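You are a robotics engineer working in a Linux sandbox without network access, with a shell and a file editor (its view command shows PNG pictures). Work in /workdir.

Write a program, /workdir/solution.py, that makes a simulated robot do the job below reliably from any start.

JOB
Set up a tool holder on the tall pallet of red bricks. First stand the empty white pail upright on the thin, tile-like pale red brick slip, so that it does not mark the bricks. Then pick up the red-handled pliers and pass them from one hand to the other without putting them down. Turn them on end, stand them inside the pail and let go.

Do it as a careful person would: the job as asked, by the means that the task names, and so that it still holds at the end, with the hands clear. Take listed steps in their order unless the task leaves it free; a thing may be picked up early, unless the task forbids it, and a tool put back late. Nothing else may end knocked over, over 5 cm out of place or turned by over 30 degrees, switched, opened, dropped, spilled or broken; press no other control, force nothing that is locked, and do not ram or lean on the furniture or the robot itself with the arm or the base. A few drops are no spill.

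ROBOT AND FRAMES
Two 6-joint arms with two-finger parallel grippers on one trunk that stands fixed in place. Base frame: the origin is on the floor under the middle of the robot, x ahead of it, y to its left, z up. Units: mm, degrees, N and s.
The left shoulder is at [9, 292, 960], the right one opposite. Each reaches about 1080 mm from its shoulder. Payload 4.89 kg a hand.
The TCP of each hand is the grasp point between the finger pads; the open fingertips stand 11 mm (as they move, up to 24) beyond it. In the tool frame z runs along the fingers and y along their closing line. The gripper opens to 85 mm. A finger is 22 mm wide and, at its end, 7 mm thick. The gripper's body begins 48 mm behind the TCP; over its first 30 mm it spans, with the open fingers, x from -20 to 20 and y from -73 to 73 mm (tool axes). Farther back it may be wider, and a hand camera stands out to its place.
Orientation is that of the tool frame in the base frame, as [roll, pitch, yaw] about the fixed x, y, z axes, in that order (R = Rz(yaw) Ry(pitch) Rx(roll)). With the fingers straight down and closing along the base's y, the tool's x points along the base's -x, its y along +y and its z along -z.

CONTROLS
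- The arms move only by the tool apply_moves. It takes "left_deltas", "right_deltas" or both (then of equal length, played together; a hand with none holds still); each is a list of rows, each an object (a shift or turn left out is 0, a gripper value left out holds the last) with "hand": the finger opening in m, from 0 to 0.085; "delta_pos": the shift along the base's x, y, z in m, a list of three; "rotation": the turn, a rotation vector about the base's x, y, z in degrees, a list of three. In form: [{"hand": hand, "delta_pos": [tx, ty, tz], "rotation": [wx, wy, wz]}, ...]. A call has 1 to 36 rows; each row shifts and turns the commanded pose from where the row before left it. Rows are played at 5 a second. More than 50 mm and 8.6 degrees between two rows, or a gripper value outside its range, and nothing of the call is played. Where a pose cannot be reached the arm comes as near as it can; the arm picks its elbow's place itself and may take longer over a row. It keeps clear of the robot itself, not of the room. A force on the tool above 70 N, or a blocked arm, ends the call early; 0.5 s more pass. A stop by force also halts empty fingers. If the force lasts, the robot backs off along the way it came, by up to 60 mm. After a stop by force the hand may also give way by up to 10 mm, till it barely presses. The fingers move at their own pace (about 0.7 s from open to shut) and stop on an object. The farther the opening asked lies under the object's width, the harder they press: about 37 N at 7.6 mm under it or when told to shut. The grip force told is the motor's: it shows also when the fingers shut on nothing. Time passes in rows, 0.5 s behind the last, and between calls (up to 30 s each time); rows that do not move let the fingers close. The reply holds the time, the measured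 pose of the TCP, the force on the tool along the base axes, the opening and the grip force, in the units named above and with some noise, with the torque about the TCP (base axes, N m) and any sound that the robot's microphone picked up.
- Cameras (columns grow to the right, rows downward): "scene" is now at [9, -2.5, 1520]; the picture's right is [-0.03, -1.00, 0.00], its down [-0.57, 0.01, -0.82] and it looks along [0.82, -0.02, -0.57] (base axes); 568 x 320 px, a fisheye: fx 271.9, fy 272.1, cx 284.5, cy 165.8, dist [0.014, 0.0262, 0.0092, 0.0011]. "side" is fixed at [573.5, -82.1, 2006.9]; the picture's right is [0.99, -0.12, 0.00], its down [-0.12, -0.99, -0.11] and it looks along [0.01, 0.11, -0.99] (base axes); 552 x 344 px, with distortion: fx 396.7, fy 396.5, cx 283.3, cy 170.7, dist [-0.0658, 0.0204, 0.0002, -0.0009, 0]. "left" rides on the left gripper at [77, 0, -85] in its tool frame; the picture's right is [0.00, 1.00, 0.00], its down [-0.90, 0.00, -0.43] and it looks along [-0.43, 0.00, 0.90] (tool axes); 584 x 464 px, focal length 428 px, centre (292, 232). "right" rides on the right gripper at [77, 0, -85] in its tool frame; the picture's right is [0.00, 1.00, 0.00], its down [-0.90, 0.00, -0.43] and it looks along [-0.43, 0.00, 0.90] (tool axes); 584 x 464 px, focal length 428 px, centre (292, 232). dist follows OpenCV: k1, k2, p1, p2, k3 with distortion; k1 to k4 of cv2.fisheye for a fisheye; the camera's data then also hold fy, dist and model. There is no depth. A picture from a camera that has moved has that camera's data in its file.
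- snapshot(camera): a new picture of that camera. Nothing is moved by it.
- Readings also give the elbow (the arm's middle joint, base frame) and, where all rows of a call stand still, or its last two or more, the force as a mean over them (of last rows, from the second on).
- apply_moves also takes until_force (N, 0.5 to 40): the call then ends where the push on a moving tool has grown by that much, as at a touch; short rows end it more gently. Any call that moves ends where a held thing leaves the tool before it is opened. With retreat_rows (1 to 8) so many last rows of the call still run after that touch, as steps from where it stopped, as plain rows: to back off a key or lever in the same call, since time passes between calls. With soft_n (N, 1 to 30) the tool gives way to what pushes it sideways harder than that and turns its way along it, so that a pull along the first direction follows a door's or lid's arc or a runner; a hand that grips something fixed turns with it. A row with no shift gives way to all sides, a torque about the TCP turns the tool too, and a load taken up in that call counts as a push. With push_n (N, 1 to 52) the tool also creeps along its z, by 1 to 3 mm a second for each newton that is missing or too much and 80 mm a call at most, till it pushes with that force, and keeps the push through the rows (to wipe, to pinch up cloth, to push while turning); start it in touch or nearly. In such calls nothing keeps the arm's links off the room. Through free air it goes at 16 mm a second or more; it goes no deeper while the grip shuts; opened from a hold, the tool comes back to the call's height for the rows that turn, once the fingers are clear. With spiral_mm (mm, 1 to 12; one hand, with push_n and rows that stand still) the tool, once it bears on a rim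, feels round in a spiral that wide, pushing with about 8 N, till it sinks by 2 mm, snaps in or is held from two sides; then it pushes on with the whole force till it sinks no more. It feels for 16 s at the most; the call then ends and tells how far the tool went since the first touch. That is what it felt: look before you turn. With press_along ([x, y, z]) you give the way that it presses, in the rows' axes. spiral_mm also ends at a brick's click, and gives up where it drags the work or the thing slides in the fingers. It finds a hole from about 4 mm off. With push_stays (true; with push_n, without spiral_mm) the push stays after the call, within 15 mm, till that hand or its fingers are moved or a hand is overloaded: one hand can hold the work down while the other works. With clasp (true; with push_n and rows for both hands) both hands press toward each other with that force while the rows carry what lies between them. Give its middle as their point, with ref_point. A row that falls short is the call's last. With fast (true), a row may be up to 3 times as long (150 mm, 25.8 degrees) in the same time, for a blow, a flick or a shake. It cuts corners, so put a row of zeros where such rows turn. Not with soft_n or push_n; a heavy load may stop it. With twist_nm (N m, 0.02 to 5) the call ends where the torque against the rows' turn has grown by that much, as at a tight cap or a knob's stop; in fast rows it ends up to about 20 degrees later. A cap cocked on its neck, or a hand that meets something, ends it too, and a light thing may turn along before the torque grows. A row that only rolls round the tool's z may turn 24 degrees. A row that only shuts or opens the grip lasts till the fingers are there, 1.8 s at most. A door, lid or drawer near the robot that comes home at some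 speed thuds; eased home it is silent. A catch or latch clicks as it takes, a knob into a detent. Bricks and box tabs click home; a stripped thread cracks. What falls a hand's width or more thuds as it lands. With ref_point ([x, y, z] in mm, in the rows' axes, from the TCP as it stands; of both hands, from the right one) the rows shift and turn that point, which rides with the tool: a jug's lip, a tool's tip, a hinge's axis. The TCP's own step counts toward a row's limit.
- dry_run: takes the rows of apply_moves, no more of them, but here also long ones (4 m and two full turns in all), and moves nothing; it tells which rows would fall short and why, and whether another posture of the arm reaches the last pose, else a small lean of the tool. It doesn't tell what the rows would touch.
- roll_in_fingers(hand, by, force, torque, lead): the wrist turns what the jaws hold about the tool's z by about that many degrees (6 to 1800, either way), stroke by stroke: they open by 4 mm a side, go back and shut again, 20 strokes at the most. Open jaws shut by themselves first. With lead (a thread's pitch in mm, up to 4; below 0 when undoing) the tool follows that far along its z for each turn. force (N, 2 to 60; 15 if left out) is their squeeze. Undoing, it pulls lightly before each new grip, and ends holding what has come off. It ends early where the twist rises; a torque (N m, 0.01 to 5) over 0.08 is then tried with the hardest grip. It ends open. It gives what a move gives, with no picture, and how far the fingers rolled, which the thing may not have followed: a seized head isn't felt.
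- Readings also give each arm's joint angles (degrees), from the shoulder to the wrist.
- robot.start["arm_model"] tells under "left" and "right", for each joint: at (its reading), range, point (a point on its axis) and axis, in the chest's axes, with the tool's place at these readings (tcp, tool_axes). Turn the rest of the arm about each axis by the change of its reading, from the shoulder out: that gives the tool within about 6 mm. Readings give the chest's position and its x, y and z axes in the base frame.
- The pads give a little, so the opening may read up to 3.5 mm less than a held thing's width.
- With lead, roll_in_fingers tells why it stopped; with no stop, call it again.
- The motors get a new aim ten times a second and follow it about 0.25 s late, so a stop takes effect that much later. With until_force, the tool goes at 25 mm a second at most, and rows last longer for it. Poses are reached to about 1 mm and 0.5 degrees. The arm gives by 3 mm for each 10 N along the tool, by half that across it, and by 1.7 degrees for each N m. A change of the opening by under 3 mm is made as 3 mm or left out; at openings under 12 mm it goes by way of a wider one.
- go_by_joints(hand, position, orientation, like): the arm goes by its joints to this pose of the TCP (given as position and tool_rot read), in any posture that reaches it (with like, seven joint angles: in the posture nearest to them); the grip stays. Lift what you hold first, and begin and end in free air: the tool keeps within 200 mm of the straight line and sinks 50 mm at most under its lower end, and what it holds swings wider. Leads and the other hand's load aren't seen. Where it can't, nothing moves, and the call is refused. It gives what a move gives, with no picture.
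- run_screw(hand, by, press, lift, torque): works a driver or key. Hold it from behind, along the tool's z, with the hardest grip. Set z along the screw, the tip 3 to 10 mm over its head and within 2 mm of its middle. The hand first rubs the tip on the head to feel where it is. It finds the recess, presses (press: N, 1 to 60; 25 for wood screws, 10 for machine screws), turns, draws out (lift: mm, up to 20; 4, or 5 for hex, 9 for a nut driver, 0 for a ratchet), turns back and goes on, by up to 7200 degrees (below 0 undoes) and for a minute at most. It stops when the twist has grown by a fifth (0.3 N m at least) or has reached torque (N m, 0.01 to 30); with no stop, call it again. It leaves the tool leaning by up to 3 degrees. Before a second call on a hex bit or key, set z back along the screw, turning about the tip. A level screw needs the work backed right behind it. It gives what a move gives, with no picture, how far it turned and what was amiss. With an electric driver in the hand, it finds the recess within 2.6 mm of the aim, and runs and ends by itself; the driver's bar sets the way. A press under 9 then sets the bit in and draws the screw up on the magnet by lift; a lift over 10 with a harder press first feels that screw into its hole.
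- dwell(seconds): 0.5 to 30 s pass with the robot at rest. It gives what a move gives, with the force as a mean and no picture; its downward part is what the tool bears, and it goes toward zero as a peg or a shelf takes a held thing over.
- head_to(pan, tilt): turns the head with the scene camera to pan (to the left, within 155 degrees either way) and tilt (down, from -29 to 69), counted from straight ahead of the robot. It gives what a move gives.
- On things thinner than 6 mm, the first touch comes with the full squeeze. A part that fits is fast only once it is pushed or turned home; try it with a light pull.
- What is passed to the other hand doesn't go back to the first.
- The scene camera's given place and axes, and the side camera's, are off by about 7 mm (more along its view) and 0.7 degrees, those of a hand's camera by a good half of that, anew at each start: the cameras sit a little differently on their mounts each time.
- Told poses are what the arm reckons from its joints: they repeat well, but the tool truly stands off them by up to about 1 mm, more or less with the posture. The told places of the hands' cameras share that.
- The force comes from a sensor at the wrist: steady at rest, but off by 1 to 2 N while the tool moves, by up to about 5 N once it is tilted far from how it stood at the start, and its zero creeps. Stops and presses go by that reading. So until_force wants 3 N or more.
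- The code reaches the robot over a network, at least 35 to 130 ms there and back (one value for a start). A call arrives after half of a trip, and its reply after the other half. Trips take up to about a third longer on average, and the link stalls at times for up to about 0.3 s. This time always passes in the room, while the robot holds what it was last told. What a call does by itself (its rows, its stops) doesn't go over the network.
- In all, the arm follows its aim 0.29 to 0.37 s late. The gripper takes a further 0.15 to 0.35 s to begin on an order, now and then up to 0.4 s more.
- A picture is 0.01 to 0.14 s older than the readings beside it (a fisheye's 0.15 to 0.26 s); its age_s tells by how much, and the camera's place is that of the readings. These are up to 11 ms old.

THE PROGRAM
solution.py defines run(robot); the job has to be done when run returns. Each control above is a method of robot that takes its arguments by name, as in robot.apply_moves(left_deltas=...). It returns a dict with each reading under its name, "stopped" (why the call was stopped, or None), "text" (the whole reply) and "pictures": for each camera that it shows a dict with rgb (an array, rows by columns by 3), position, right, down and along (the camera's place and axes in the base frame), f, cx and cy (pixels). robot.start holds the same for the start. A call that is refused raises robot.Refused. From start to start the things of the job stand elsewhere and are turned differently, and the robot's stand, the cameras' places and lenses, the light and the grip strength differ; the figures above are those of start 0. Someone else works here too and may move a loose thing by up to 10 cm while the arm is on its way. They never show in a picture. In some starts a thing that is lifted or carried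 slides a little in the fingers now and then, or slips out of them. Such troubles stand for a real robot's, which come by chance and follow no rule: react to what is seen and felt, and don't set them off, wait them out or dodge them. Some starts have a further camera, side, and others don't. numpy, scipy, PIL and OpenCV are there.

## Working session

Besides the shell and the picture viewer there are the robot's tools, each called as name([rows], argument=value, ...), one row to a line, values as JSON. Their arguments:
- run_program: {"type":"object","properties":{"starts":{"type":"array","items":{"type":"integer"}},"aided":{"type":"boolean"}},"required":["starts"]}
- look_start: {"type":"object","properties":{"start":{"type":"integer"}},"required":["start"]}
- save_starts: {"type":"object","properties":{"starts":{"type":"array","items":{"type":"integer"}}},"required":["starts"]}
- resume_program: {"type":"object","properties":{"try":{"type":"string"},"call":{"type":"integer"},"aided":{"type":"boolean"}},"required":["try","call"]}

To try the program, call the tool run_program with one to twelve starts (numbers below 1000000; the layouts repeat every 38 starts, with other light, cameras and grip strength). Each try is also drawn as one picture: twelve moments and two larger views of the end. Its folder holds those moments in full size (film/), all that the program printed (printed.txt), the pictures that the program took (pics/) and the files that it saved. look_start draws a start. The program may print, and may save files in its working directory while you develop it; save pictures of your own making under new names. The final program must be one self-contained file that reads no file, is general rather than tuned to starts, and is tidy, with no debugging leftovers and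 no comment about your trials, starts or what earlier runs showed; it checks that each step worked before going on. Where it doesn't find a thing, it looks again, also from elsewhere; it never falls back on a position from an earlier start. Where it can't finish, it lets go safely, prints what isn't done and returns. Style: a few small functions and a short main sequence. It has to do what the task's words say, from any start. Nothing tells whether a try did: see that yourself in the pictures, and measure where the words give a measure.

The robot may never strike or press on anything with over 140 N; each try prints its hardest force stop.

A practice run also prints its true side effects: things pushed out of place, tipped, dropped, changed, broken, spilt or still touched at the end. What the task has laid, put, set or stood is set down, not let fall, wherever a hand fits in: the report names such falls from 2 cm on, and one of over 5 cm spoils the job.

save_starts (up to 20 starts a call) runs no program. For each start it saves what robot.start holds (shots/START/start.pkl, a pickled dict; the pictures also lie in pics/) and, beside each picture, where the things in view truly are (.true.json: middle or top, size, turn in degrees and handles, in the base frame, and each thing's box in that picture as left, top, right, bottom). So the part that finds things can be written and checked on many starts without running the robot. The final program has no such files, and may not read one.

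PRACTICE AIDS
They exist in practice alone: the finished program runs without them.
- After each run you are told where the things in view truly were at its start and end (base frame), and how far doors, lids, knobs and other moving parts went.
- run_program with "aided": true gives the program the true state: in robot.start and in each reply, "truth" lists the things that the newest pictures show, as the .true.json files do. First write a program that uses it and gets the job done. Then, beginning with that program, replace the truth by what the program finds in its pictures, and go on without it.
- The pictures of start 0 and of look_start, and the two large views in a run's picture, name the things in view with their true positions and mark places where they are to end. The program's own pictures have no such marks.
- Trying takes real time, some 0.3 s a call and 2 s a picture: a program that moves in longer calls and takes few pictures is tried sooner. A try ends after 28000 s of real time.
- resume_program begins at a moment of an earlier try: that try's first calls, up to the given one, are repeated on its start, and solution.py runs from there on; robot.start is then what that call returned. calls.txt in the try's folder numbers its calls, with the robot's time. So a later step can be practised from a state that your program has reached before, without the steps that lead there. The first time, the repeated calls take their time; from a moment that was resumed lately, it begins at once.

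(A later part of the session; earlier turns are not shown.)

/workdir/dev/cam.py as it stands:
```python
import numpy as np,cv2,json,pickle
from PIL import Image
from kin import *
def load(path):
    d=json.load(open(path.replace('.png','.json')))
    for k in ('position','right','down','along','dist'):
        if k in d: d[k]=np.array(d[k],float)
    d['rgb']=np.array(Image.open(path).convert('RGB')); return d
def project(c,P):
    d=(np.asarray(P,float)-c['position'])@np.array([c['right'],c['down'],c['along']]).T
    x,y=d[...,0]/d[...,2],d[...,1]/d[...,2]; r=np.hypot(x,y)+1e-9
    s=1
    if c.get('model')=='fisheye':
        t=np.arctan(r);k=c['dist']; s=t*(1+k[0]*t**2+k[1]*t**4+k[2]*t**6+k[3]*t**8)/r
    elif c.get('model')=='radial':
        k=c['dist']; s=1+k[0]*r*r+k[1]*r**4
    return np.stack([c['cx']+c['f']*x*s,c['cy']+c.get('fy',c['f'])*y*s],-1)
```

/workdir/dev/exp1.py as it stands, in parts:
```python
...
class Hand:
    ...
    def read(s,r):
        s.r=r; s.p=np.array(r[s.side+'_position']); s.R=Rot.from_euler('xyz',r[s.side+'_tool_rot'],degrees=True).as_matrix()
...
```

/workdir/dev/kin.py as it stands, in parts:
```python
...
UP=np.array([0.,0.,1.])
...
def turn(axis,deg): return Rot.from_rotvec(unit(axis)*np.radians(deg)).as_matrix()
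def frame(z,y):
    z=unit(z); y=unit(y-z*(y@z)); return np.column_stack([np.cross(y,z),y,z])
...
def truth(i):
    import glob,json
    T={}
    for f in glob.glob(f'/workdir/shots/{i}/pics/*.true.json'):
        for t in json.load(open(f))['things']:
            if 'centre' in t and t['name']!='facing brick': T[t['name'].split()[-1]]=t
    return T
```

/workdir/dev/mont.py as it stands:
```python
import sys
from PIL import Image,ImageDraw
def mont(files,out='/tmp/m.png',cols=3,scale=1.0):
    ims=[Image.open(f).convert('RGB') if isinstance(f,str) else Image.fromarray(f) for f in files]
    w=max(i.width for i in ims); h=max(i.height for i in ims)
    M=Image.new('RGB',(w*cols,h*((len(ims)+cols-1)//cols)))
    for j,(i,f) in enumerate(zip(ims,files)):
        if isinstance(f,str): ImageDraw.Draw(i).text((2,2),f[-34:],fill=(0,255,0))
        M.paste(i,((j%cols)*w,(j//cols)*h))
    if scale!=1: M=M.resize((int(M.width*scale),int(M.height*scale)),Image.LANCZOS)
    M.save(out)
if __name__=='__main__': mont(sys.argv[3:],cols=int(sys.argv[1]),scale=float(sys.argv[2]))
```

View /tmp/m.png

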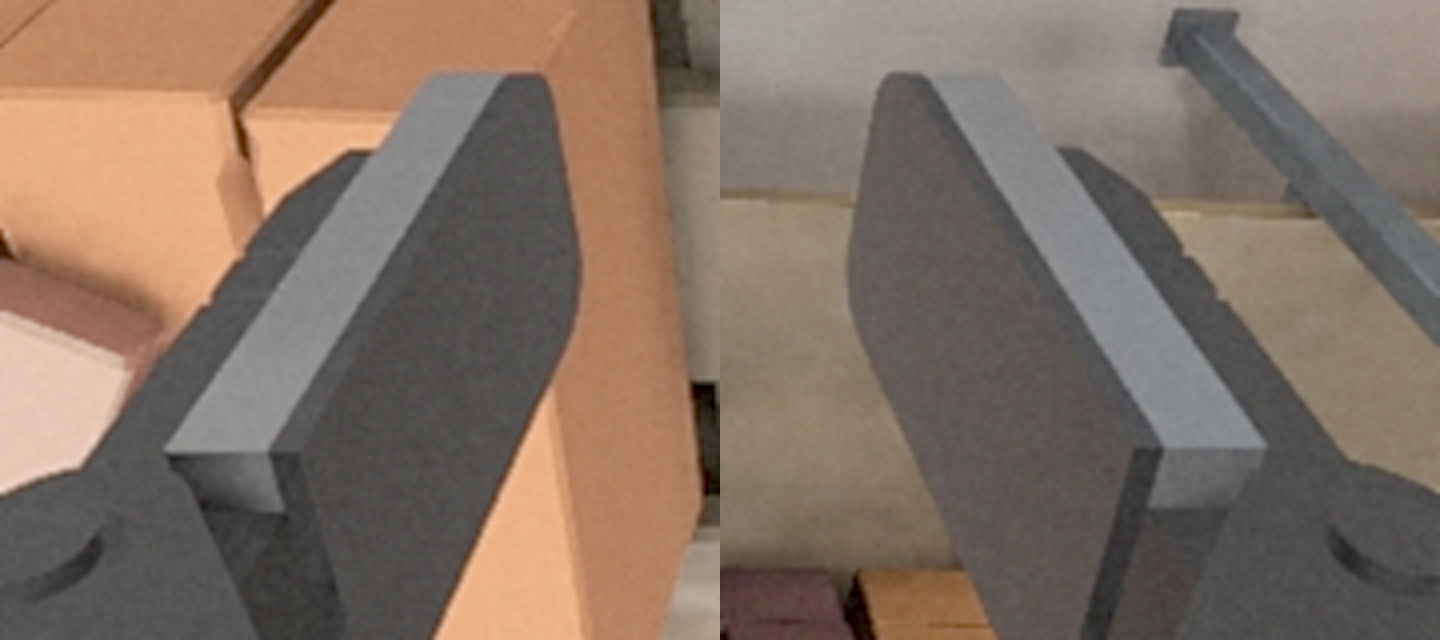

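```bash
cd /workdir/dev; cat > calib.py <<'EOF'
from cam import *
from scipy.ndimage import map_coordinates,gaussian_filter
from scipy.optimize import minimize,least_squares
def sample(im,uv): return map_coordinates(im,[uv[...,1],uv[...,0]],order=1,mode='nearest')
def mount_error(c,p,R,w,z0=-26.5,z1=7.):
    grey=gaussian_filter(np.log(c['rgb'].mean(2)+10.),1.0)
    a,b=w/2+1.3,w/2+6.4
    zs=np.linspace(z0+1,z1-1,12); ys=np.linspace(a+.8,b-.8,4)
    edge=[(a,z,1,0) for z in zs]+[(b,z,-1,0) for z in zs[:8]]+[(y,z0,0,1) for y in ys]+[(y,z1,0,-2) for y in ys]
    e=np.array(edge); e=np.vstack([e,e*[-1,1,-1,1]])
    ins,out=[np.column_stack([np.full(len(e),11.),e[:,:2]+s*.5*e[:,2:]])@R.T+p for s in (1,-1)]
    def score(d):
        d=(d@R.T)[...,None,:]
        step=sample(grey,project(c,ins-d))-sample(grey,project(c,out-d))
        return np.tanh(np.where(e[:,3]!=0,abs(step),step)/.4).mean(-1)
    g=np.stack(np.meshgrid(*[np.arange(-10,10.1,.7)]*3),-1).reshape(-1,3)
    d=g[np.argmax(score(g))]
    r=minimize(lambda d:-score(d),d,method='Nelder-Mead',options=dict(initial_simplex=d+np.vstack([np.zeros(3),np.eye(3)*.4]),xatol=.02))
    return r.x,-r.fun
def rim_points(c,cen,rad=69,span=9):
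    t=np.linspace(0,2*np.pi,120,endpoint=False); u=np.stack([np.cos(t),np.sin(t),0*t],1); rr=rad+np.arange(-span,span,.25)
    P=cen+u[:,None]*rr[None,:,None]; uv=project(c,P)
    g=gaussian_filter(c['rgb'].min(2).astype(float),.7); v=sample(g,uv)
    k=8; ridge=np.minimum(v[:,k:-k]-v[:,:-2*k],v[:,k:-k]-v[:,2*k:])+.3*(2*v[:,k:-k]-v[:,:-2*k]-v[:,2*k:])
    j=ridge.argmax(1); i=np.arange(len(t)); ok=(ridge[i,j]>10)&(v[i,j+k]>120)&(uv[i,j]>2).all(1)&(uv[i,j]<[580,460]).all(1)
    return P[i,j+k][ok]
if __name__=='__main__':
  np.set_printoptions(precision=1,suppress=True,linewidth=200)
  D=[];E=[];prof=[]
  for i in range(38):
    s=pickle.load(open(f'../shots/{i}/start.pkl','rb')); T=truth(i)
    for side in ('left','right'):
      c=s['pictures'][side]; R=Rot.from_euler('xyz',s[side+'_tool_rot'],degrees=True).as_matrix(); p=np.array(s[side+'_position'])
      d,sc=mount_error(c,p,R,s[side+'_grip_width']); D.append([*d,sc])
      cen=np.array(T['pail']['centre'])+[0,0,60]; o=[]
      for dd in (0*d,d):
        c2=dict(c,position=c['position']+R@dd); P=rim_points(c2,cen,span=14)
        if len(P)<85: break
        f=least_squares(lambda x:np.hypot(*(P[:,:2]-x[:2]).T)-x[2],[*cen[:2],68],loss='cauchy',f_scale=1.5).x
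        o+=[*(f[:2]-cen[:2]),f[2]]
      if len(o)==6:
        E.append(o); a=(np.degrees(np.arctan2(P[:,1]-f[1],P[:,0]-f[0]))-T['pail']['yaw'])%360
        prof+=list(zip(a,np.hypot(*(P[:,:2]-f[:2]).T)))
  D=np.array(D);E=np.array(E);prof=np.array(prof)
  print('mean',D.mean(0),'std',D.std(0),'max',abs(D).max(0),'minscore',np.sort(D[:,3])[:6]*100)
  print(len(E),'mean',E.mean(0),'std',E.std(0),'max',abs(E-E.mean(0)).max(0))
  print(np.array([np.median(prof[(prof[:,0]//15)==k,1]) for k in range(24)]))
EOF
time python3 calib.py
```

```text
mean [-0.8  0.3 -0.3  0.8] std [3.1 2.5 4.3 0. ] max [ 9.5  7.5 12.5  0.9] minscore [63.3 75.2 77.  77.  77.7 78.1]
37 mean [-1.1 -1.4 68.  -0.3 -0.2 68.2] std [3.2 2.8 1.  1.3 1.6 0.3] max [6.7 6.2 2.1 3.  3.8 0.7]
[68.2 68.3 68.3 68.3 68.2 68.2 68.2 68.2 68.2 68.2 68.2 68.2 68.2 68.3 68.3 68.3 68.3 68.3 68.3 68.2 68.2 68.2 68.3 68.2]
real	0m40.897s
user	0m36.831s
sys	0m3.960s
```

```bash
cd /workdir/dev; cat > meas.py <<'EOF'
from calib import *
from mont import mont
s=pickle.load(open('../shots/0/start.pkl','rb')); side='left'
c=s['pictures'][side]; R=Rot.from_euler('xyz',s[side+'_tool_rot'],degrees=True).as_matrix(); p=np.array(s[side+'_position'])
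d,sc=mount_error(c,p,R,85.1); print(d)
A=np.array([c['right'],c['down'],c['along']]); dc=A@(R@d)
def cal(f):
    c=load(f); c['position']=c['position']+np.array([c['right'],c['down'],c['along']]).T@dc; return c
def ortho(c,cen,Rm,w,h,res):
    X,Y=np.meshgrid(np.arange(-w,w,res),np.arange(-h,h,res)); P=cen+X[...,None]*Rm[:,0]-Y[...,None]*Rm[:,1]
    uv=project(c,P).astype(np.float32); im=cv2.remap(c['rgb'],uv[...,0],uv[...,1],cv2.INTER_CUBIC)
    for x in np.arange(-w,w,10):
        for y in np.arange(-h,h,10): cv2.circle(im,(int((x+w)/res),int((y+h)/res)),2 if x==0 or y==0 else 1,(0,255,0) if x%50 else (0,0,255),-1)
    return im
if __name__=='__main__':
  ims=[ortho(cal(f'../runs/003_start0/pics/{n}_left.png'),np.array([879,6,1065.]),turn(UP,91),100,40,.25) for n in ('026','029','031')]
  c=cal('../runs/003_start0/pics/022_left.png')
  ims.append(ortho(c,np.array([659,-114,1075.]),turn(UP,153),110,70,.4))
  ims.append(ortho(c,np.array([659,-114,1079.]),turn(UP,153),110,70,.4))
  ims.append(ortho(cal('../runs/003_start0/pics/026_left.png'),np.array([659,-114,1075.]),turn(UP,153),110,70,.4))
  mont(ims,cols=2)
EOF
python3 meas.py
```

```text
[ 2.55754482 -0.62781767 -5.33381175]
```

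View /tmp/m.png

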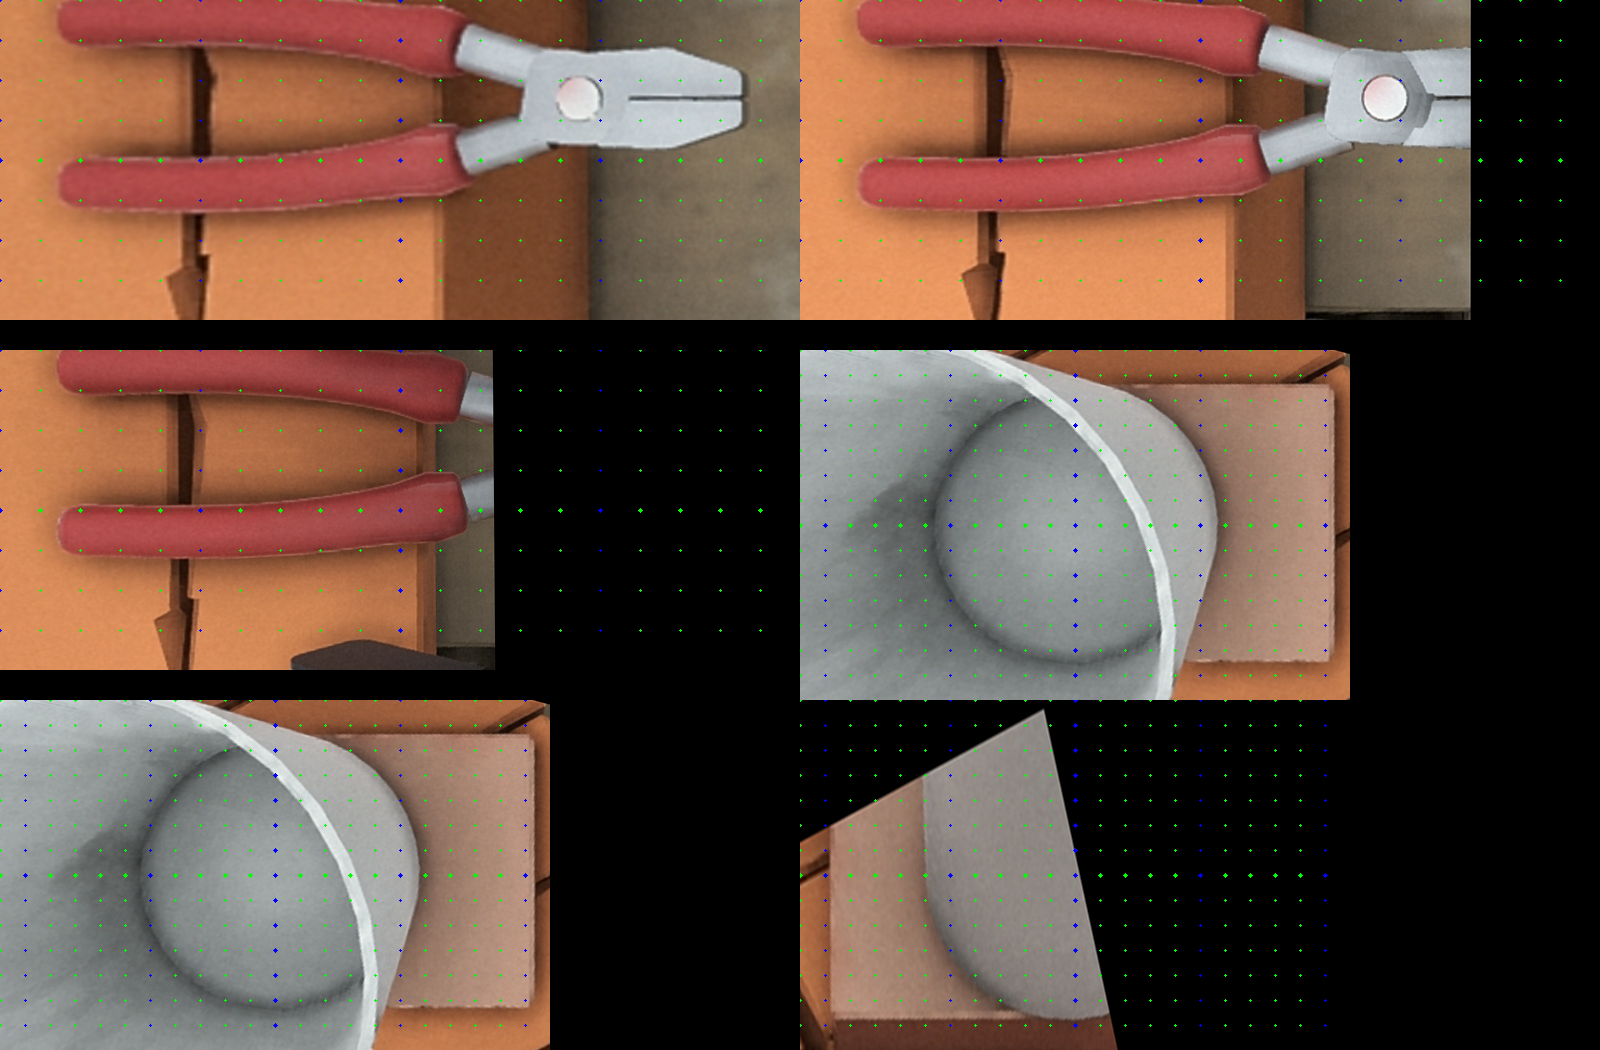

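```bash
cd /workdir/dev; cat > p0_head.py <<'EOF'
"""Stand the white pail on the brick slip, pass the pliers from hand to hand and stand them in the pail.

Lengths are in mm and angles in degrees. A pose is a 4 x 4 matrix in the base frame. The slip's frame
lies in the middle of its top, the pail's in the middle of its rim, and the pliers' in their middle,
with x toward the jaws and z out of the flat side.
"""
from itertools import product

import cv2
import numpy as np
from numpy.linalg import inv, norm
from scipy import ndimage
from scipy.optimize import least_squares, minimize
from scipy.spatial.transform import Rotation

X, Y, Z = np.eye(3)

SLIP_HALF, SLIP_THICK = np.array([100.0, 56.0]), 18.0
RIM_RADIUS, PAIL_HEIGHT, PAIL_DEPTH, PAIL_TAPER = 68.25, 120.0, 116.0, 6.0
PLIERS_HALF, PLIERS_THICK, PIVOT = 86.0, 16.0, 45.0
# Stations of one handle: along the pliers, off their middle line, radius.
HANDLE = np.array([[-80, 21.2, 6.1], [-60, 21.7, 6.5], [-40, 21.0, 6.8], [-20, 18.8, 6.8],
                   [0, 15.7, 7.2], [8, 14.4, 8.0], [9.5, 14.0, 7.6]])

# The space that is searched, as its lowest and its highest corner.
AREA = np.array([[260.0, -600.0, 880.0], [1160.0, 600.0, 1260.0]])


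class Trouble(Exception):
    """A step did not work out."""


# ---------------------------------------------------------------- geometry

def shift(offset):
    pose = np.eye(4)
    pose[:3, 3] = offset
    return pose


def spin(axis, angle):
    pose = np.eye(4)
    pose[:3, :3] = cv2.Rodrigues(np.asarray(axis, float) * np.radians(angle))[0]
    return pose


def apply(pose, points):
    return np.asarray(points, float) @ pose[:3, :3].T + pose[:3, 3]


def spot(pose):
    return pose[:3, 3]


def heading(pose):
    return np.degrees(np.arctan2(pose[1, 0], pose[0, 0]))


def turn_between(a, b):
    """Rotation vector in the base frame that takes pose a to pose b."""
    return Rotation.from_matrix(b[:3, :3] @ a[:3, :3].T).as_rotvec(degrees=True)


def circle(count):
    angles = np.linspace(0, 2 * np.pi, count, endpoint=False)
    return np.column_stack([np.cos(angles), np.sin(angles), np.zeros(count)])


def level_grid(low, high, cell, height):
    x, y = np.meshgrid(np.arange(low[0], high[0], cell), np.arange(low[1], high[1], cell), indexing="ij")
    return np.stack([x, y, np.full_like(x, height)], -1)


def in_area(point):
    return bool(np.all(point > AREA[0]) and np.all(point < AREA[1]))


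EOF
cat > p1_see.py <<'EOF'
# ---------------------------------------------------------------- seeing

class View:
    """A picture with its camera; mount is a correction of the camera's place in its own axes."""

    def __init__(self, picture, mount=(0, 0, 0)):
        self.rgb = cv2.GaussianBlur(np.asarray(picture["rgb"], np.float32), (0, 0), 0.7)
        self.axes = np.array([picture["right"], picture["down"], picture["along"]], float)
        self.eye = np.asarray(picture["position"], float) + np.asarray(mount) @ self.axes
        self.focal = np.array([picture["f"], picture.get("fy", picture["f"])])
        self.centre = np.array([picture["cx"], picture["cy"]])
        self.fisheye = picture["dist"] if picture.get("model") == "fisheye" else None

    def stretch(self, angle):
        return 1 + sum(k * angle ** (2 * i + 2) for i, k in enumerate(self.fisheye))

    def pixels(self, points):
        local = (points - self.eye) @ self.axes.T
        flat = local[..., :2] / np.maximum(local[..., 2:], 1e-3)
        if self.fisheye is not None:
            radius = norm(flat, axis=-1, keepdims=True) + 1e-9
            flat = flat * np.arctan(radius) * self.stretch(np.arctan(radius)) / radius
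        return flat * self.focal + self.centre

    def rays(self, pixels):
        flat = (pixels - self.centre) / self.focal
        if self.fisheye is not None:
            angle = radius = norm(flat, axis=-1, keepdims=True) + 1e-9
            for _ in range(5):
                angle = radius / self.stretch(angle)
            flat = flat * np.tan(angle) / radius
        rays = flat @ self.axes[:2] + self.axes[2]
        return rays / norm(rays, axis=-1, keepdims=True)

    def at_height(self, points, height):
        """Slides points along their lines of sight to the given height."""
        sight = points - self.eye
        return self.eye + sight * (height - self.eye[2]) / np.minimum(sight[..., 2:], -1e-6)

    def colours(self, points):
        """Red, green and blue where the points show; zero outside the picture."""
        pixels = np.clip(self.pixels(points), -9, 9999).astype(np.float32).reshape(len(points), -1, 2)
        found = cv2.remap(self.rgb, pixels, None, cv2.INTER_LINEAR)
        return np.moveaxis(found.reshape(points.shape), -1, 0)


def redness(red, green, blue):
    return np.log((red + 8) * (blue + 8) / (green + 8) ** 2)


def paleness(red, green, blue):
    return np.minimum(blue, 5 * (red - green))


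def whiteness(red, green, blue):
    return (blue > 60) & (red < 1.45 * blue) & (abs(red - green) < 0.14 * green)


def mount_error(view, tool, opening):
    """How far a hand's camera is off its told place, from the light sides of the two finger pads."""
    inner, outer, back, tip = opening / 2 + 1.3, opening / 2 + 6.4, -26.5, 7.0
    along, across = np.linspace(back + 1, tip - 1, 12), np.linspace(inner + 0.8, outer - 0.8, 4)
    edges = np.array([(inner, z, 0.5, 0) for z in along] + [(outer, z, -0.5, 0) for z in along[:8]]
                     + [(y, back, 0, 0.5) for y in across] + [(y, tip, 0, -1) for y in across])
    edges = np.vstack([edges, edges * [-1, 1, -1, 1]])
    sides = [apply(tool, np.insert(edges[:, :2] + way * edges[:, 2:], 0, 11, 1)) for way in (1, -1)]

    def mismatch(errors):
        errors = np.reshape(errors, (-1, 1, 3)) @ view.axes
        light, dark = (np.log(view.colours(side - errors).mean(0) + 10) for side in sides)
        return -np.tanh(np.where(edges[:, 3] != 0, abs(light - dark), light - dark) / 0.4).mean(1)

    grid = np.array(list(product(np.arange(-9, 9.1, 0.7), np.arange(-9, 9.1, 0.7), np.arange(-16, 16.1, 1))))
    first = grid[np.argmin(mismatch(grid))]
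    best = minimize(lambda error: mismatch(error)[0], first, method="Nelder-Mead",
                    options={"initial_simplex": first + 0.5 * np.eye(4, 3), "xatol": 0.03})
    return best.x if best.fun < -0.5 else np.zeros(3)


def fit_slip(view, guess, share=0.6, loose=60.0):
    """The slip's pose from its edges near a guess, if that share of them shows."""
    steps = np.linspace(-0.92, 0.92, 20)
    marks = np.array([(s, t, 0) for s in (-1, 1) for t in steps[::2] + 0.05]
                     + [(t, s, 0) for s in (-1, 1) for t in steps])
    normals = np.trunc(marks)
    marks = marks * [*SLIP_HALF, 0]
    pose, gap = guess, max(3, round(norm(spot(guess) - view.eye) / view.focal[0] * 3))
    for reach in (10, 4):
        offsets = np.arange(-reach - gap / 2, reach + gap / 2, 0.5)
        points = apply(pose, marks[:, None] + normals[:, None] * offsets[:, None])
        colours = view.colours(points)
        blue = np.log(colours[2] + 10)
        inside = paleness(*colours)[:, :-2 * gap] > 0.9 * colours[2][:, :-2 * gap]
        drop = (blue[:, :-2 * gap] - blue[:, 2 * gap:]) * (inside & (colours[0][:, 2 * gap:] > 45))
        strong = np.clip(drop - 0.7 * drop.max(1, keepdims=True), 1e-9, None)
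        clear = drop.max(1) > 0.2
        if clear.mean() < share:
            return None
        edges = ((points[:, gap:-gap] * strong[..., None]).sum(1) / strong.sum(1, keepdims=True))[clear]

        def misses(v):
            local = apply(inv(shift(v[:3]) @ spin(Z, v[3])), view.at_height(edges, v[2]))
            return np.append(((local - marks[clear]) * normals[clear]).sum(1), (v[2] - guess[2, 3]) / loose)

        fit = least_squares(misses, [*spot(pose), heading(pose)], loss="cauchy")
        pose = shift(fit.x[:3]) @ spin(Z, fit.x[3])
    good = normals[clear][abs(fit.fun[:-1]) < 0.6 * gap]
    return pose if len(good) >= share * len(marks) and abs(good).sum(0)[:2].min() >= 4 else None


def find_slip(view):
    """Looks for a pale red oblong of the slip's proportions."""
    cell, height = 2.0, AREA[:, 2].mean()
    grid = level_grid(*AREA, cell, height)
    pale = paleness(*view.colours(grid))
    guesses = []
    for level in np.geomspace(65, 215, 18):
        mask = cv2.morphologyEx(np.uint8(pale > level), cv2.MORPH_OPEN, np.ones((5, 5), np.uint8))
        for outline in cv2.findContours(mask, cv2.RETR_EXTERNAL, cv2.CHAIN_APPROX_SIMPLE)[0]:
            corners = cv2.boxPoints(cv2.minAreaRect(outline))[:, ::-1] * cell + AREA[0, :2]
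            short, long = sorted(np.diff(corners[:3], axis=0), key=norm)
            if norm(short) < 60:
                continue
            fill = cv2.contourArea(outline) * cell ** 2 / (norm(short) * norm(long))
            off = abs(np.log(norm(long) / norm(short) * SLIP_HALF[1] / SLIP_HALF[0]))
            scale = np.sqrt(4 * SLIP_HALF.prod() / (norm(short) + cell) / (norm(long) + cell))
            middle = view.eye + (np.append(corners.mean(0), height) - view.eye) * scale
            if fill > 0.85 and off < 0.09 and in_area(middle):
                guesses.append((off - fill, shift(middle) @ spin(Z, np.degrees(np.arctan2(long[1], long[0])))))
    fits = (fit_slip(view, guess) for _, guess in sorted(guesses, key=lambda g: g[0])[:4])
    return next((fit for fit in fits if fit is not None), None)


def fit_pail(view, guess, share=0.55, loose=60.0):
    """The upright pail's pose from the bright line of its rim near a guess, if that share of it shows."""
    spokes, middle = circle(120), spot(guess)
    gap = max(10, round(norm(middle - view.eye) / view.focal[0] * 7))
    for reach in (8, 3):
        radii = RIM_RADIUS + np.arange(-reach - gap / 4, reach + gap / 4, 0.25)
        points = middle + spokes[:, None] * radii[:, None]
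        colours = view.colours(points)
        light = np.log(colours.min(0) + 10)
        inner, outer = light[:, gap:-gap] - light[:, :-2 * gap], light[:, gap:-gap] - light[:, 2 * gap:]
        ridge = np.minimum(inner, outer) + 0.15 * np.minimum(inner + outer, 0.6)
        ridge *= whiteness(*colours)[:, gap:-gap]
        clear = ridge.max(1) > 0.05
        if clear.mean() < share:
            return None
        rim = points[np.arange(len(spokes)), gap + ridge.argmax(1)][clear]

        def misses(v):
            return np.append(norm(view.at_height(rim, v[2]) - v, axis=1) - RIM_RADIUS, (v[2] - guess[2, 3]) / loose)

        fit = least_squares(misses, middle, loss="cauchy")
        middle = fit.x
    return shift(middle) if (abs(fit.fun[:-1]) < 0.13 * gap).sum() >= share * len(spokes) else None


def find_pail(view, near=None, share=0.55):
    """Looks for a ring of the rim's size with a white inside, anywhere or close to a pose."""
    low, high = AREA + [[0, 0, PAIL_HEIGHT], [0, 0, 0]] if near is None else spot(near) + np.outer([-1, 1], [200, 200, 25])
    cell, guesses = 2.5, []
    across, along = np.meshgrid(*[np.arange(-30, 31.0)] * 2)
    radius = np.hypot(along, across) + 1e-9
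    ring = np.exp(-(radius - RIM_RADIUS / cell) ** 2)
    ring, disc = ring / ring.sum() / radius ** 2, (radius < 24) / (radius < 24).sum()
    height = low[2]
    while height < min(high[2], view.eye[2] - 50):
        grid = level_grid(low, high, cell, height)
        colours = view.colours(grid)
        u, v = np.gradient(np.log(colours.min(0) + 10))
        strength = u * u + v * v + 0.02 ** 2
        score = (cv2.filter2D((u * u - v * v) / strength, -1, ring * (along ** 2 - across ** 2))
                 + cv2.filter2D(2 * u * v / strength, -1, ring * 2 * along * across))
        score *= cv2.filter2D(np.float32(whiteness(*colours)), -1, disc)
        guesses.append((score.max(), shift(grid.reshape(-1, 3)[score.argmax()])))
        height += 0.035 * (view.eye[2] - height)
    fits = (fit_pail(view, guess, share) for _, guess in sorted(guesses, key=lambda g: -g[0])[:3])
    return next((fit for fit in fits if fit is not None), None)


def handle_balls(spread=0.0):
    """Middles and radii of a chain of balls that fills both handles, each swung out by spread."""
    x = np.linspace(HANDLE[0, 0], HANDLE[-1, 0], 46)
    one = np.column_stack([x, np.interp(x, HANDLE[:, 0], HANDLE[:, 1]), 0 * x])
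    one = apply(shift(PIVOT * X) @ spin(Z, -spread) @ shift(-PIVOT * X), one)
    return np.vstack([one, one * [1, -1, 1]]), np.tile(np.interp(x, HANDLE[:, 0], HANDLE[:, 2]), 2)


def red_mask(view):
    return np.uint8(redness(*np.moveaxis(view.rgb, -1, 0)) > 0.42)


def red_outline(view, near):
    """Lines of sight to the outline of what is red around a pose, leaving out the picture's border."""
    mask = cv2.morphologyEx(red_mask(view), cv2.MORPH_OPEN, np.ones((3, 3), np.uint8))
    rows, columns = np.nonzero(mask != cv2.erode(mask, None))
    inner_rows, inner_columns = np.nonzero(mask != cv2.dilate(mask, None))
    rays = view.rays(np.column_stack([np.append(columns, inner_columns), np.append(rows, inner_rows)]))
    rays = rays[norm(np.cross(rays, apply(near, -35 * X) - view.eye), axis=1) < 85]
    return rays[::len(rays) // 400 + 1]


def fit_pliers(views, guess, loose, share=0.6):
    """The pliers' pose and its misfit from the handles' outline.

    loose tells how far they may be off the guess: along and about their x, y and z, and in spread.
    """
    outlines = [(view, red_outline(view, guess)) for view in views]
    if sum(len(rays) for _, rays in outlines) < 30:
        return None, np.inf

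    def moved(v):
        return guess @ shift(v[:3]) @ spin(v[3:6], 1)

    def misses(v):
        middles, radii = handle_balls(v[6])
        gaps = []
        for view, rays in outlines:
            sight = apply(moved(v), middles) - view.eye
            gaps.append((np.sqrt(np.maximum((sight ** 2).sum(1) - (rays @ sight.T) ** 2, 0)) - radii).min(1))
        return np.concatenate(gaps + [3 * v / loose])

    fit = least_squares(misses, np.zeros(7), loss="soft_l1", f_scale=3, x_scale=loose, max_nfev=25)
    fit = least_squares(misses, fit.x, loss="cauchy", x_scale=loose, max_nfev=25)
    pose, misfit = moved(fit.x), np.minimum(abs(fit.fun[:-7]), 4).mean()
    middles = apply(pose, handle_balls(fit.x[6])[0])
    covered = max((redness(*view.colours(middles)) > 0.42).mean() for view in views)
    return (pose, misfit) if covered >= share and misfit < 1.5 else (None, np.inf)


def red_patches(view, height):
    """Points, at the given height, of each red patch that could be the two handles."""
    grid = level_grid(*AREA, 2.0, height)
    red = ndimage.binary_opening(redness(*view.colours(grid)) > 0.42)
    labels, count = ndimage.label(ndimage.binary_dilation(red, iterations=9))
    patches = [grid[red & (labels == label + 1)] for label in range(count)]
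    return [patch for patch in patches if 150 < len(patch) < 2500]


def find_pliers(view, heights):
    """Looks for the pliers lying at about one of the heights: two red handles with bare steel beyond them."""
    fits = []
    for height in heights:
        for patch in red_patches(view, height):
            axis = np.linalg.eigh(np.cov(patch[:, :2].T))[1][:, 1]
            for way in (0, 180):
                guess = shift(patch.mean(0)) @ spin(Z, np.degrees(np.arctan2(axis[1], axis[0])) + way) @ shift(33 * X)
                pose, misfit = fit_pliers([view], guess, np.array([30, 30, 30, 1, 2, 30, 1.0]), 0.8)
                if pose is not None and in_area(spot(pose)):
                    red, _, blue = view.colours(apply(pose, np.outer(np.arange(35, 66, 5), X)))
                    fits.append((misfit - np.mean(blue > 0.7 * red), pose))
    return min(fits, key=lambda fit: fit[0])[1] if fits else None


EOF
cat > test_see.py <<'EOF'
import pickle,time,sys
exec(open('p0_head.py').read()+open('p1_see.py').read())
from kin import truth
np.set_printoptions(precision=1,suppress=True,linewidth=200)
def tool(s,side):
    T=shift(s[side+'_position']); T[:3,:3]=Rotation.from_euler('xyz',s[side+'_tool_rot'],degrees=True).as_matrix(); return T
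def f(v): return '['+' '.join('%5.1f'%x for x in v)+']'
for i in range(38):
    s=pickle.load(open(f'../shots/{i}/start.pkl','rb')); T=truth(i); o=f'{i:2d}'; t0=time.time()
    for cam in ('scene','left','right'):
        v=View(s['pictures'][cam])
        if cam!='scene': v=View(s['pictures'][cam],mount_error(v,tool(s,cam),s[cam+'_grip_width']))
        a=find_slip(v); b=find_pail(v)
        o+=f' |{cam[0]} S'+('-' if a is None else f(spot(a)-T['slip']['centre']-9*Z))+' P'+('-' if b is None else f(spot(b)-T['pail']['centre']-60*Z))
        if cam=='scene':
            o+=' R'+str([(p.mean(0)[:2]-T['pliers']['centre'][:2]).round().tolist()+[len(p)] for p in red_patches(v,1065)])
    print(o,round(time.time()-t0,1))
EOF
python3 test_see.py
```

```text
 0 |s S[ -9.4  -1.9  19.8] P[  4.3  -4.8   5.2] R[[-224.0, 291.0, 1439], [24.0, -38.0, 1635]] |l S- P[ -0.1  -0.6  -1.4] |r S[ -2.6   1.5  -2.1] P- 7.3
 1 |s S[ -6.2  -1.3  10.4] P- R[[-260.0, 281.0, 344], [11.0, -38.0, 1420]] |l S- P[  0.8  -3.3  -3.7] |r S- P- 8.2
 2 |s S[ -2.1   8.3   7.9] P[ 32.9   7.0 -19.8] R[[-221.0, 338.0, 250], [1.0, -25.0, 1358]] |l S- P[  2.9   3.2  -2.2] |r S- P- 7.6
 3 |s S- P[  1.3  -5.9  -9.6] R[[-262.0, 319.0, 1522], [-8.0, -47.0, 1359]] |l S- P[  1.0   0.6  -0.6] |r S- P[  0.1  -1.5  -0.1] 7.1
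 4 |s S[ -7.1   1.0   7.4] P[ 16.0   0.6 -15.3] R[[-224.0, 324.0, 786], [-1.0, -37.0, 1398]] |l S- P[  0.1  -2.2   0.1] |r S[ -1.0  -2.1   3.7] P- 5.2
 5 |s S[-12.9   6.3   6.5] P[ -1.9   6.9  -7.5] R[[-219.0, 285.0, 1530], [-13.0, -26.0, 1582]] |l S- P[  1.4  -0.7   1.9] |r S[ -2.9  -0.3  -2.8] P- 6.5
 6 |s S- P[ 22.9   5.7 -16.6] R[[-228.0, 293.0, 990], [5.0, -31.0, 1495]] |l S- P[  0.3  -0.1  -0.8] |r S- P- 8.2
 7 |s S[  1.5  -6.0  -4.1] P[ 12.6  -5.5 -16.4] R[[-314.0, 265.0, 391], [-22.0, -39.0, 1399]] |l S- P[ -0.1  -1.6  -0.8] |r S- P- 7.9
 8 |s S[-13.4  -9.2   9.3] P[ 17.7  -7.7 -10.9] R[[-258.0, 292.0, 253], [-6.0, -46.0, 1297]] |l S- P[  0.3  -1.5  -1.8] |r S[ -2.6  -0.5   1.0] P- 7.5
 9 |s S[ -5.7   3.5  15.4] P[  6.6   4.6   0.6] R[[-211.0, 332.0, 527], [22.0, -35.0, 1480]] |l S- P[ -1.0   0.0  -0.3] |r S- P- 7.7
10 |s S- P- R[[-534.0, 361.0, 1205], [15.0, -21.0, 1196]] |l S- P[  2.4  -1.3  -4.2] |r S- P- 7.9
11 |s S- P[  5.4  11.7   5.0] R[[-270.0, 289.0, 1005], [22.0, -20.0, 1652]] |l S- P[  0.0   2.2  -2.6] |r S- P- 8.2
12 |s S[-12.6   5.7  17.5] P[  2.6   3.5   3.2] R[[-241.0, 278.0, 1036], [21.0, -31.0, 1656]] |l S- P[  1.2  -0.9  -1.2] |r S[ -3.0   2.1   2.9] P- 8.4
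13 |s S- P- R[[-11.0, -47.0, 1221]] |l S[279.9 207.6 -195.5] P[  0.3  -1.4  -0.8] |r S- P- 8.7
14 |s S- P[ 23.8  14.4 -19.4] R[[-255.0, 295.0, 714], [-9.0, -24.0, 1375]] |l S- P[  1.3   0.8  -1.4] |r S- P- 7.8
15 |s S[  8.2 -19.4 -15.4] P[ 25.9 -16.3 -31.5] R[[-33.0, -59.0, 1147]] |l S- P[  0.8   0.1  -0.9] |r S- P- 6.9
16 |s S[-122.6 -276.8  60.9] P[ 16.2  -4.5 -10.1] R[[-256.0, 236.0, 1300], [3.0, -47.0, 1656]] |l S- P[ -0.8  -3.7  -3.3] |r S- P- 6.4
17 |s S[ -4.4   8.2   2.7] P- R[[-255.0, 302.0, 415], [-6.0, -26.0, 1320]] |l S- P- |r S[ -1.6   0.5   0.1] P- 6.4
18 |s S[-13.3   3.3   9.4] P[  5.0   3.6  -5.4] R[[-8.0, -34.0, 1353]] |l S- P[  0.6  -1.1  -0.5] |r S- P- 6.9
19 |s S[ -8.3  13.5  -4.6] P- R[[-254.0, 311.0, 1224], [-29.0, -17.0, 1383]] |l S- P[ -0.6  -1.9  -1.3] |r S- P[  1.2  -0.9   0.6] 6.8
20 |s S[  0.5   9.6   4.1] P[ 13.8   6.5  -8.9] R[[-249.0, 293.0, 579], [2.0, -24.0, 1329]] |l S- P- |r S- P[  0.8  -0.3   1.1] 8.4
21 |s S- P- R[[-305.0, 257.0, 275], [6.0, -25.0, 1326]] |l S- P[  1.3   2.8  -2.1] |r S- P- 7.6
22 |s S[-18.7   2.7  -9.7] P[ 28.5   0.3 -42.5] R[[-487.0, 381.0, 1001], [-30.0, -32.0, 971]] |l S- P- |r S- P- 8.1
23 |s S[  2.8   2.7  -3.0] P[ 11.2   0.9 -12.2] R[[-269.0, 310.0, 416], [-10.0, -29.0, 1375]] |l S- P[  1.4  -1.2  -0.2] |r S[ -1.8   1.0  -3.1] P- 8.5
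24 |s S[ -2.0   6.3  -7.6] P[ 10.3   6.8 -16.6] R[[-277.0, 302.0, 838], [-19.0, -29.0, 1422]] |l S- P[  1.6  -0.8   0.2] |r S[ -1.6  -1.3   1.1] P- 8.5
25 |s S[ -2.7  20.4   4.3] P[ 16.4  22.6  -7.3] R[[-285.0, 274.0, 413], [5.0, -13.0, 1526]] |l S- P[  0.2  -1.1  -1.1] |r S- P- 8.8
26 |s S- P- R[[-264.0, 274.0, 865], [-3.0, -20.0, 1473]] |l S- P[  0.1  -0.4  -1.8] |r S- P- 8.2
27 |s S[ -5.8   5.7  -4.5] P[ 18.8   6.2 -26.3] R[[-300.0, 195.0, 155], [-32.0, -28.0, 1156]] |l S- P[  0.7   0.5  -0.5] |r S- P[ -0.2   1.2  -0.2] 7.6
28 |s S- P[ 39.3  -4.5 -40.0] R[[-543.0, 363.0, 706], [-15.0, -35.0, 1059]] |l S- P- |r S- P- 8.7
29 |s S[-149.1 -277.0  46.5] P- R[[-29.0, -38.0, 1193]] |l S- P[ -0.0  -0.8  -3.2] |r S- P[  0.2  -0.3   0.5] 6.5
30 |s S[ 10.9  -5.1  -9.5] P[ 20.3  -2.6 -20.1] R[[-313.0, 257.0, 694], [-18.0, -41.0, 1413]] |l S- P[  0.0   0.5  -2.1] |r S- P- 7.3
31 |s S[  0.9  -2.6   2.9] P[ 15.8  -3.7 -12.3] R[[-247.0, 313.0, 344], [-5.0, -38.0, 1328]] |l S- P[ -0.8   1.5  -3.1] |r S[ -1.8   1.2   2.5] P- 7.9
32 |s S[-13.9   3.6   8.8] P- R[[-288.0, 255.0, 264], [-6.0, -31.0, 1446]] |l S- P[  0.8  -3.4   0.4] |r S- P- 8.5
33 |s S[-11.8   4.4   9.0] P[  3.6   4.5  -0.7] R[[-265.0, 283.0, 386], [-2.0, -32.0, 1507]] |l S- P[  0.4   0.9  -1.1] |r S- P- 9.4
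34 |s S[-24.4   1.4  26.0] P[ -4.5  -1.9   6.3] R[[-216.0, 310.0, 824], [15.0, -40.0, 1496]] |l S- P[ -0.9  -1.4   0.3] |r S[ -1.7  -0.9  -0.7] P[ -1.2  -1.6  -1.3] 7.5
35 |s S- P[ 11.1   6.5 -11.0] R[[-200.0, 289.0, 1482], [-7.0, -24.0, 1604]] |l S- P[ -0.3   0.5  -1.4] |r S- P[ -0.8  -0.1  -2.8] 9.2
36 |s S[ -4.9   7.9   8.6] P- R[[-280.0, 264.0, 1171], [8.0, -28.0, 1503]] |l S- P[ -0.2   0.3  -4.2] |r S- P- 7.7
37 |s S[-13.1   0.5   4.0] P[  6.1   0.5 -12.8] R[[-241.0, 230.0, 1383], [-16.0, -31.0, 1402]] |l S- P[  0.3   1.6  -3.7] |r S- P[ -0.5   0.8  -0.4] 8.0
```

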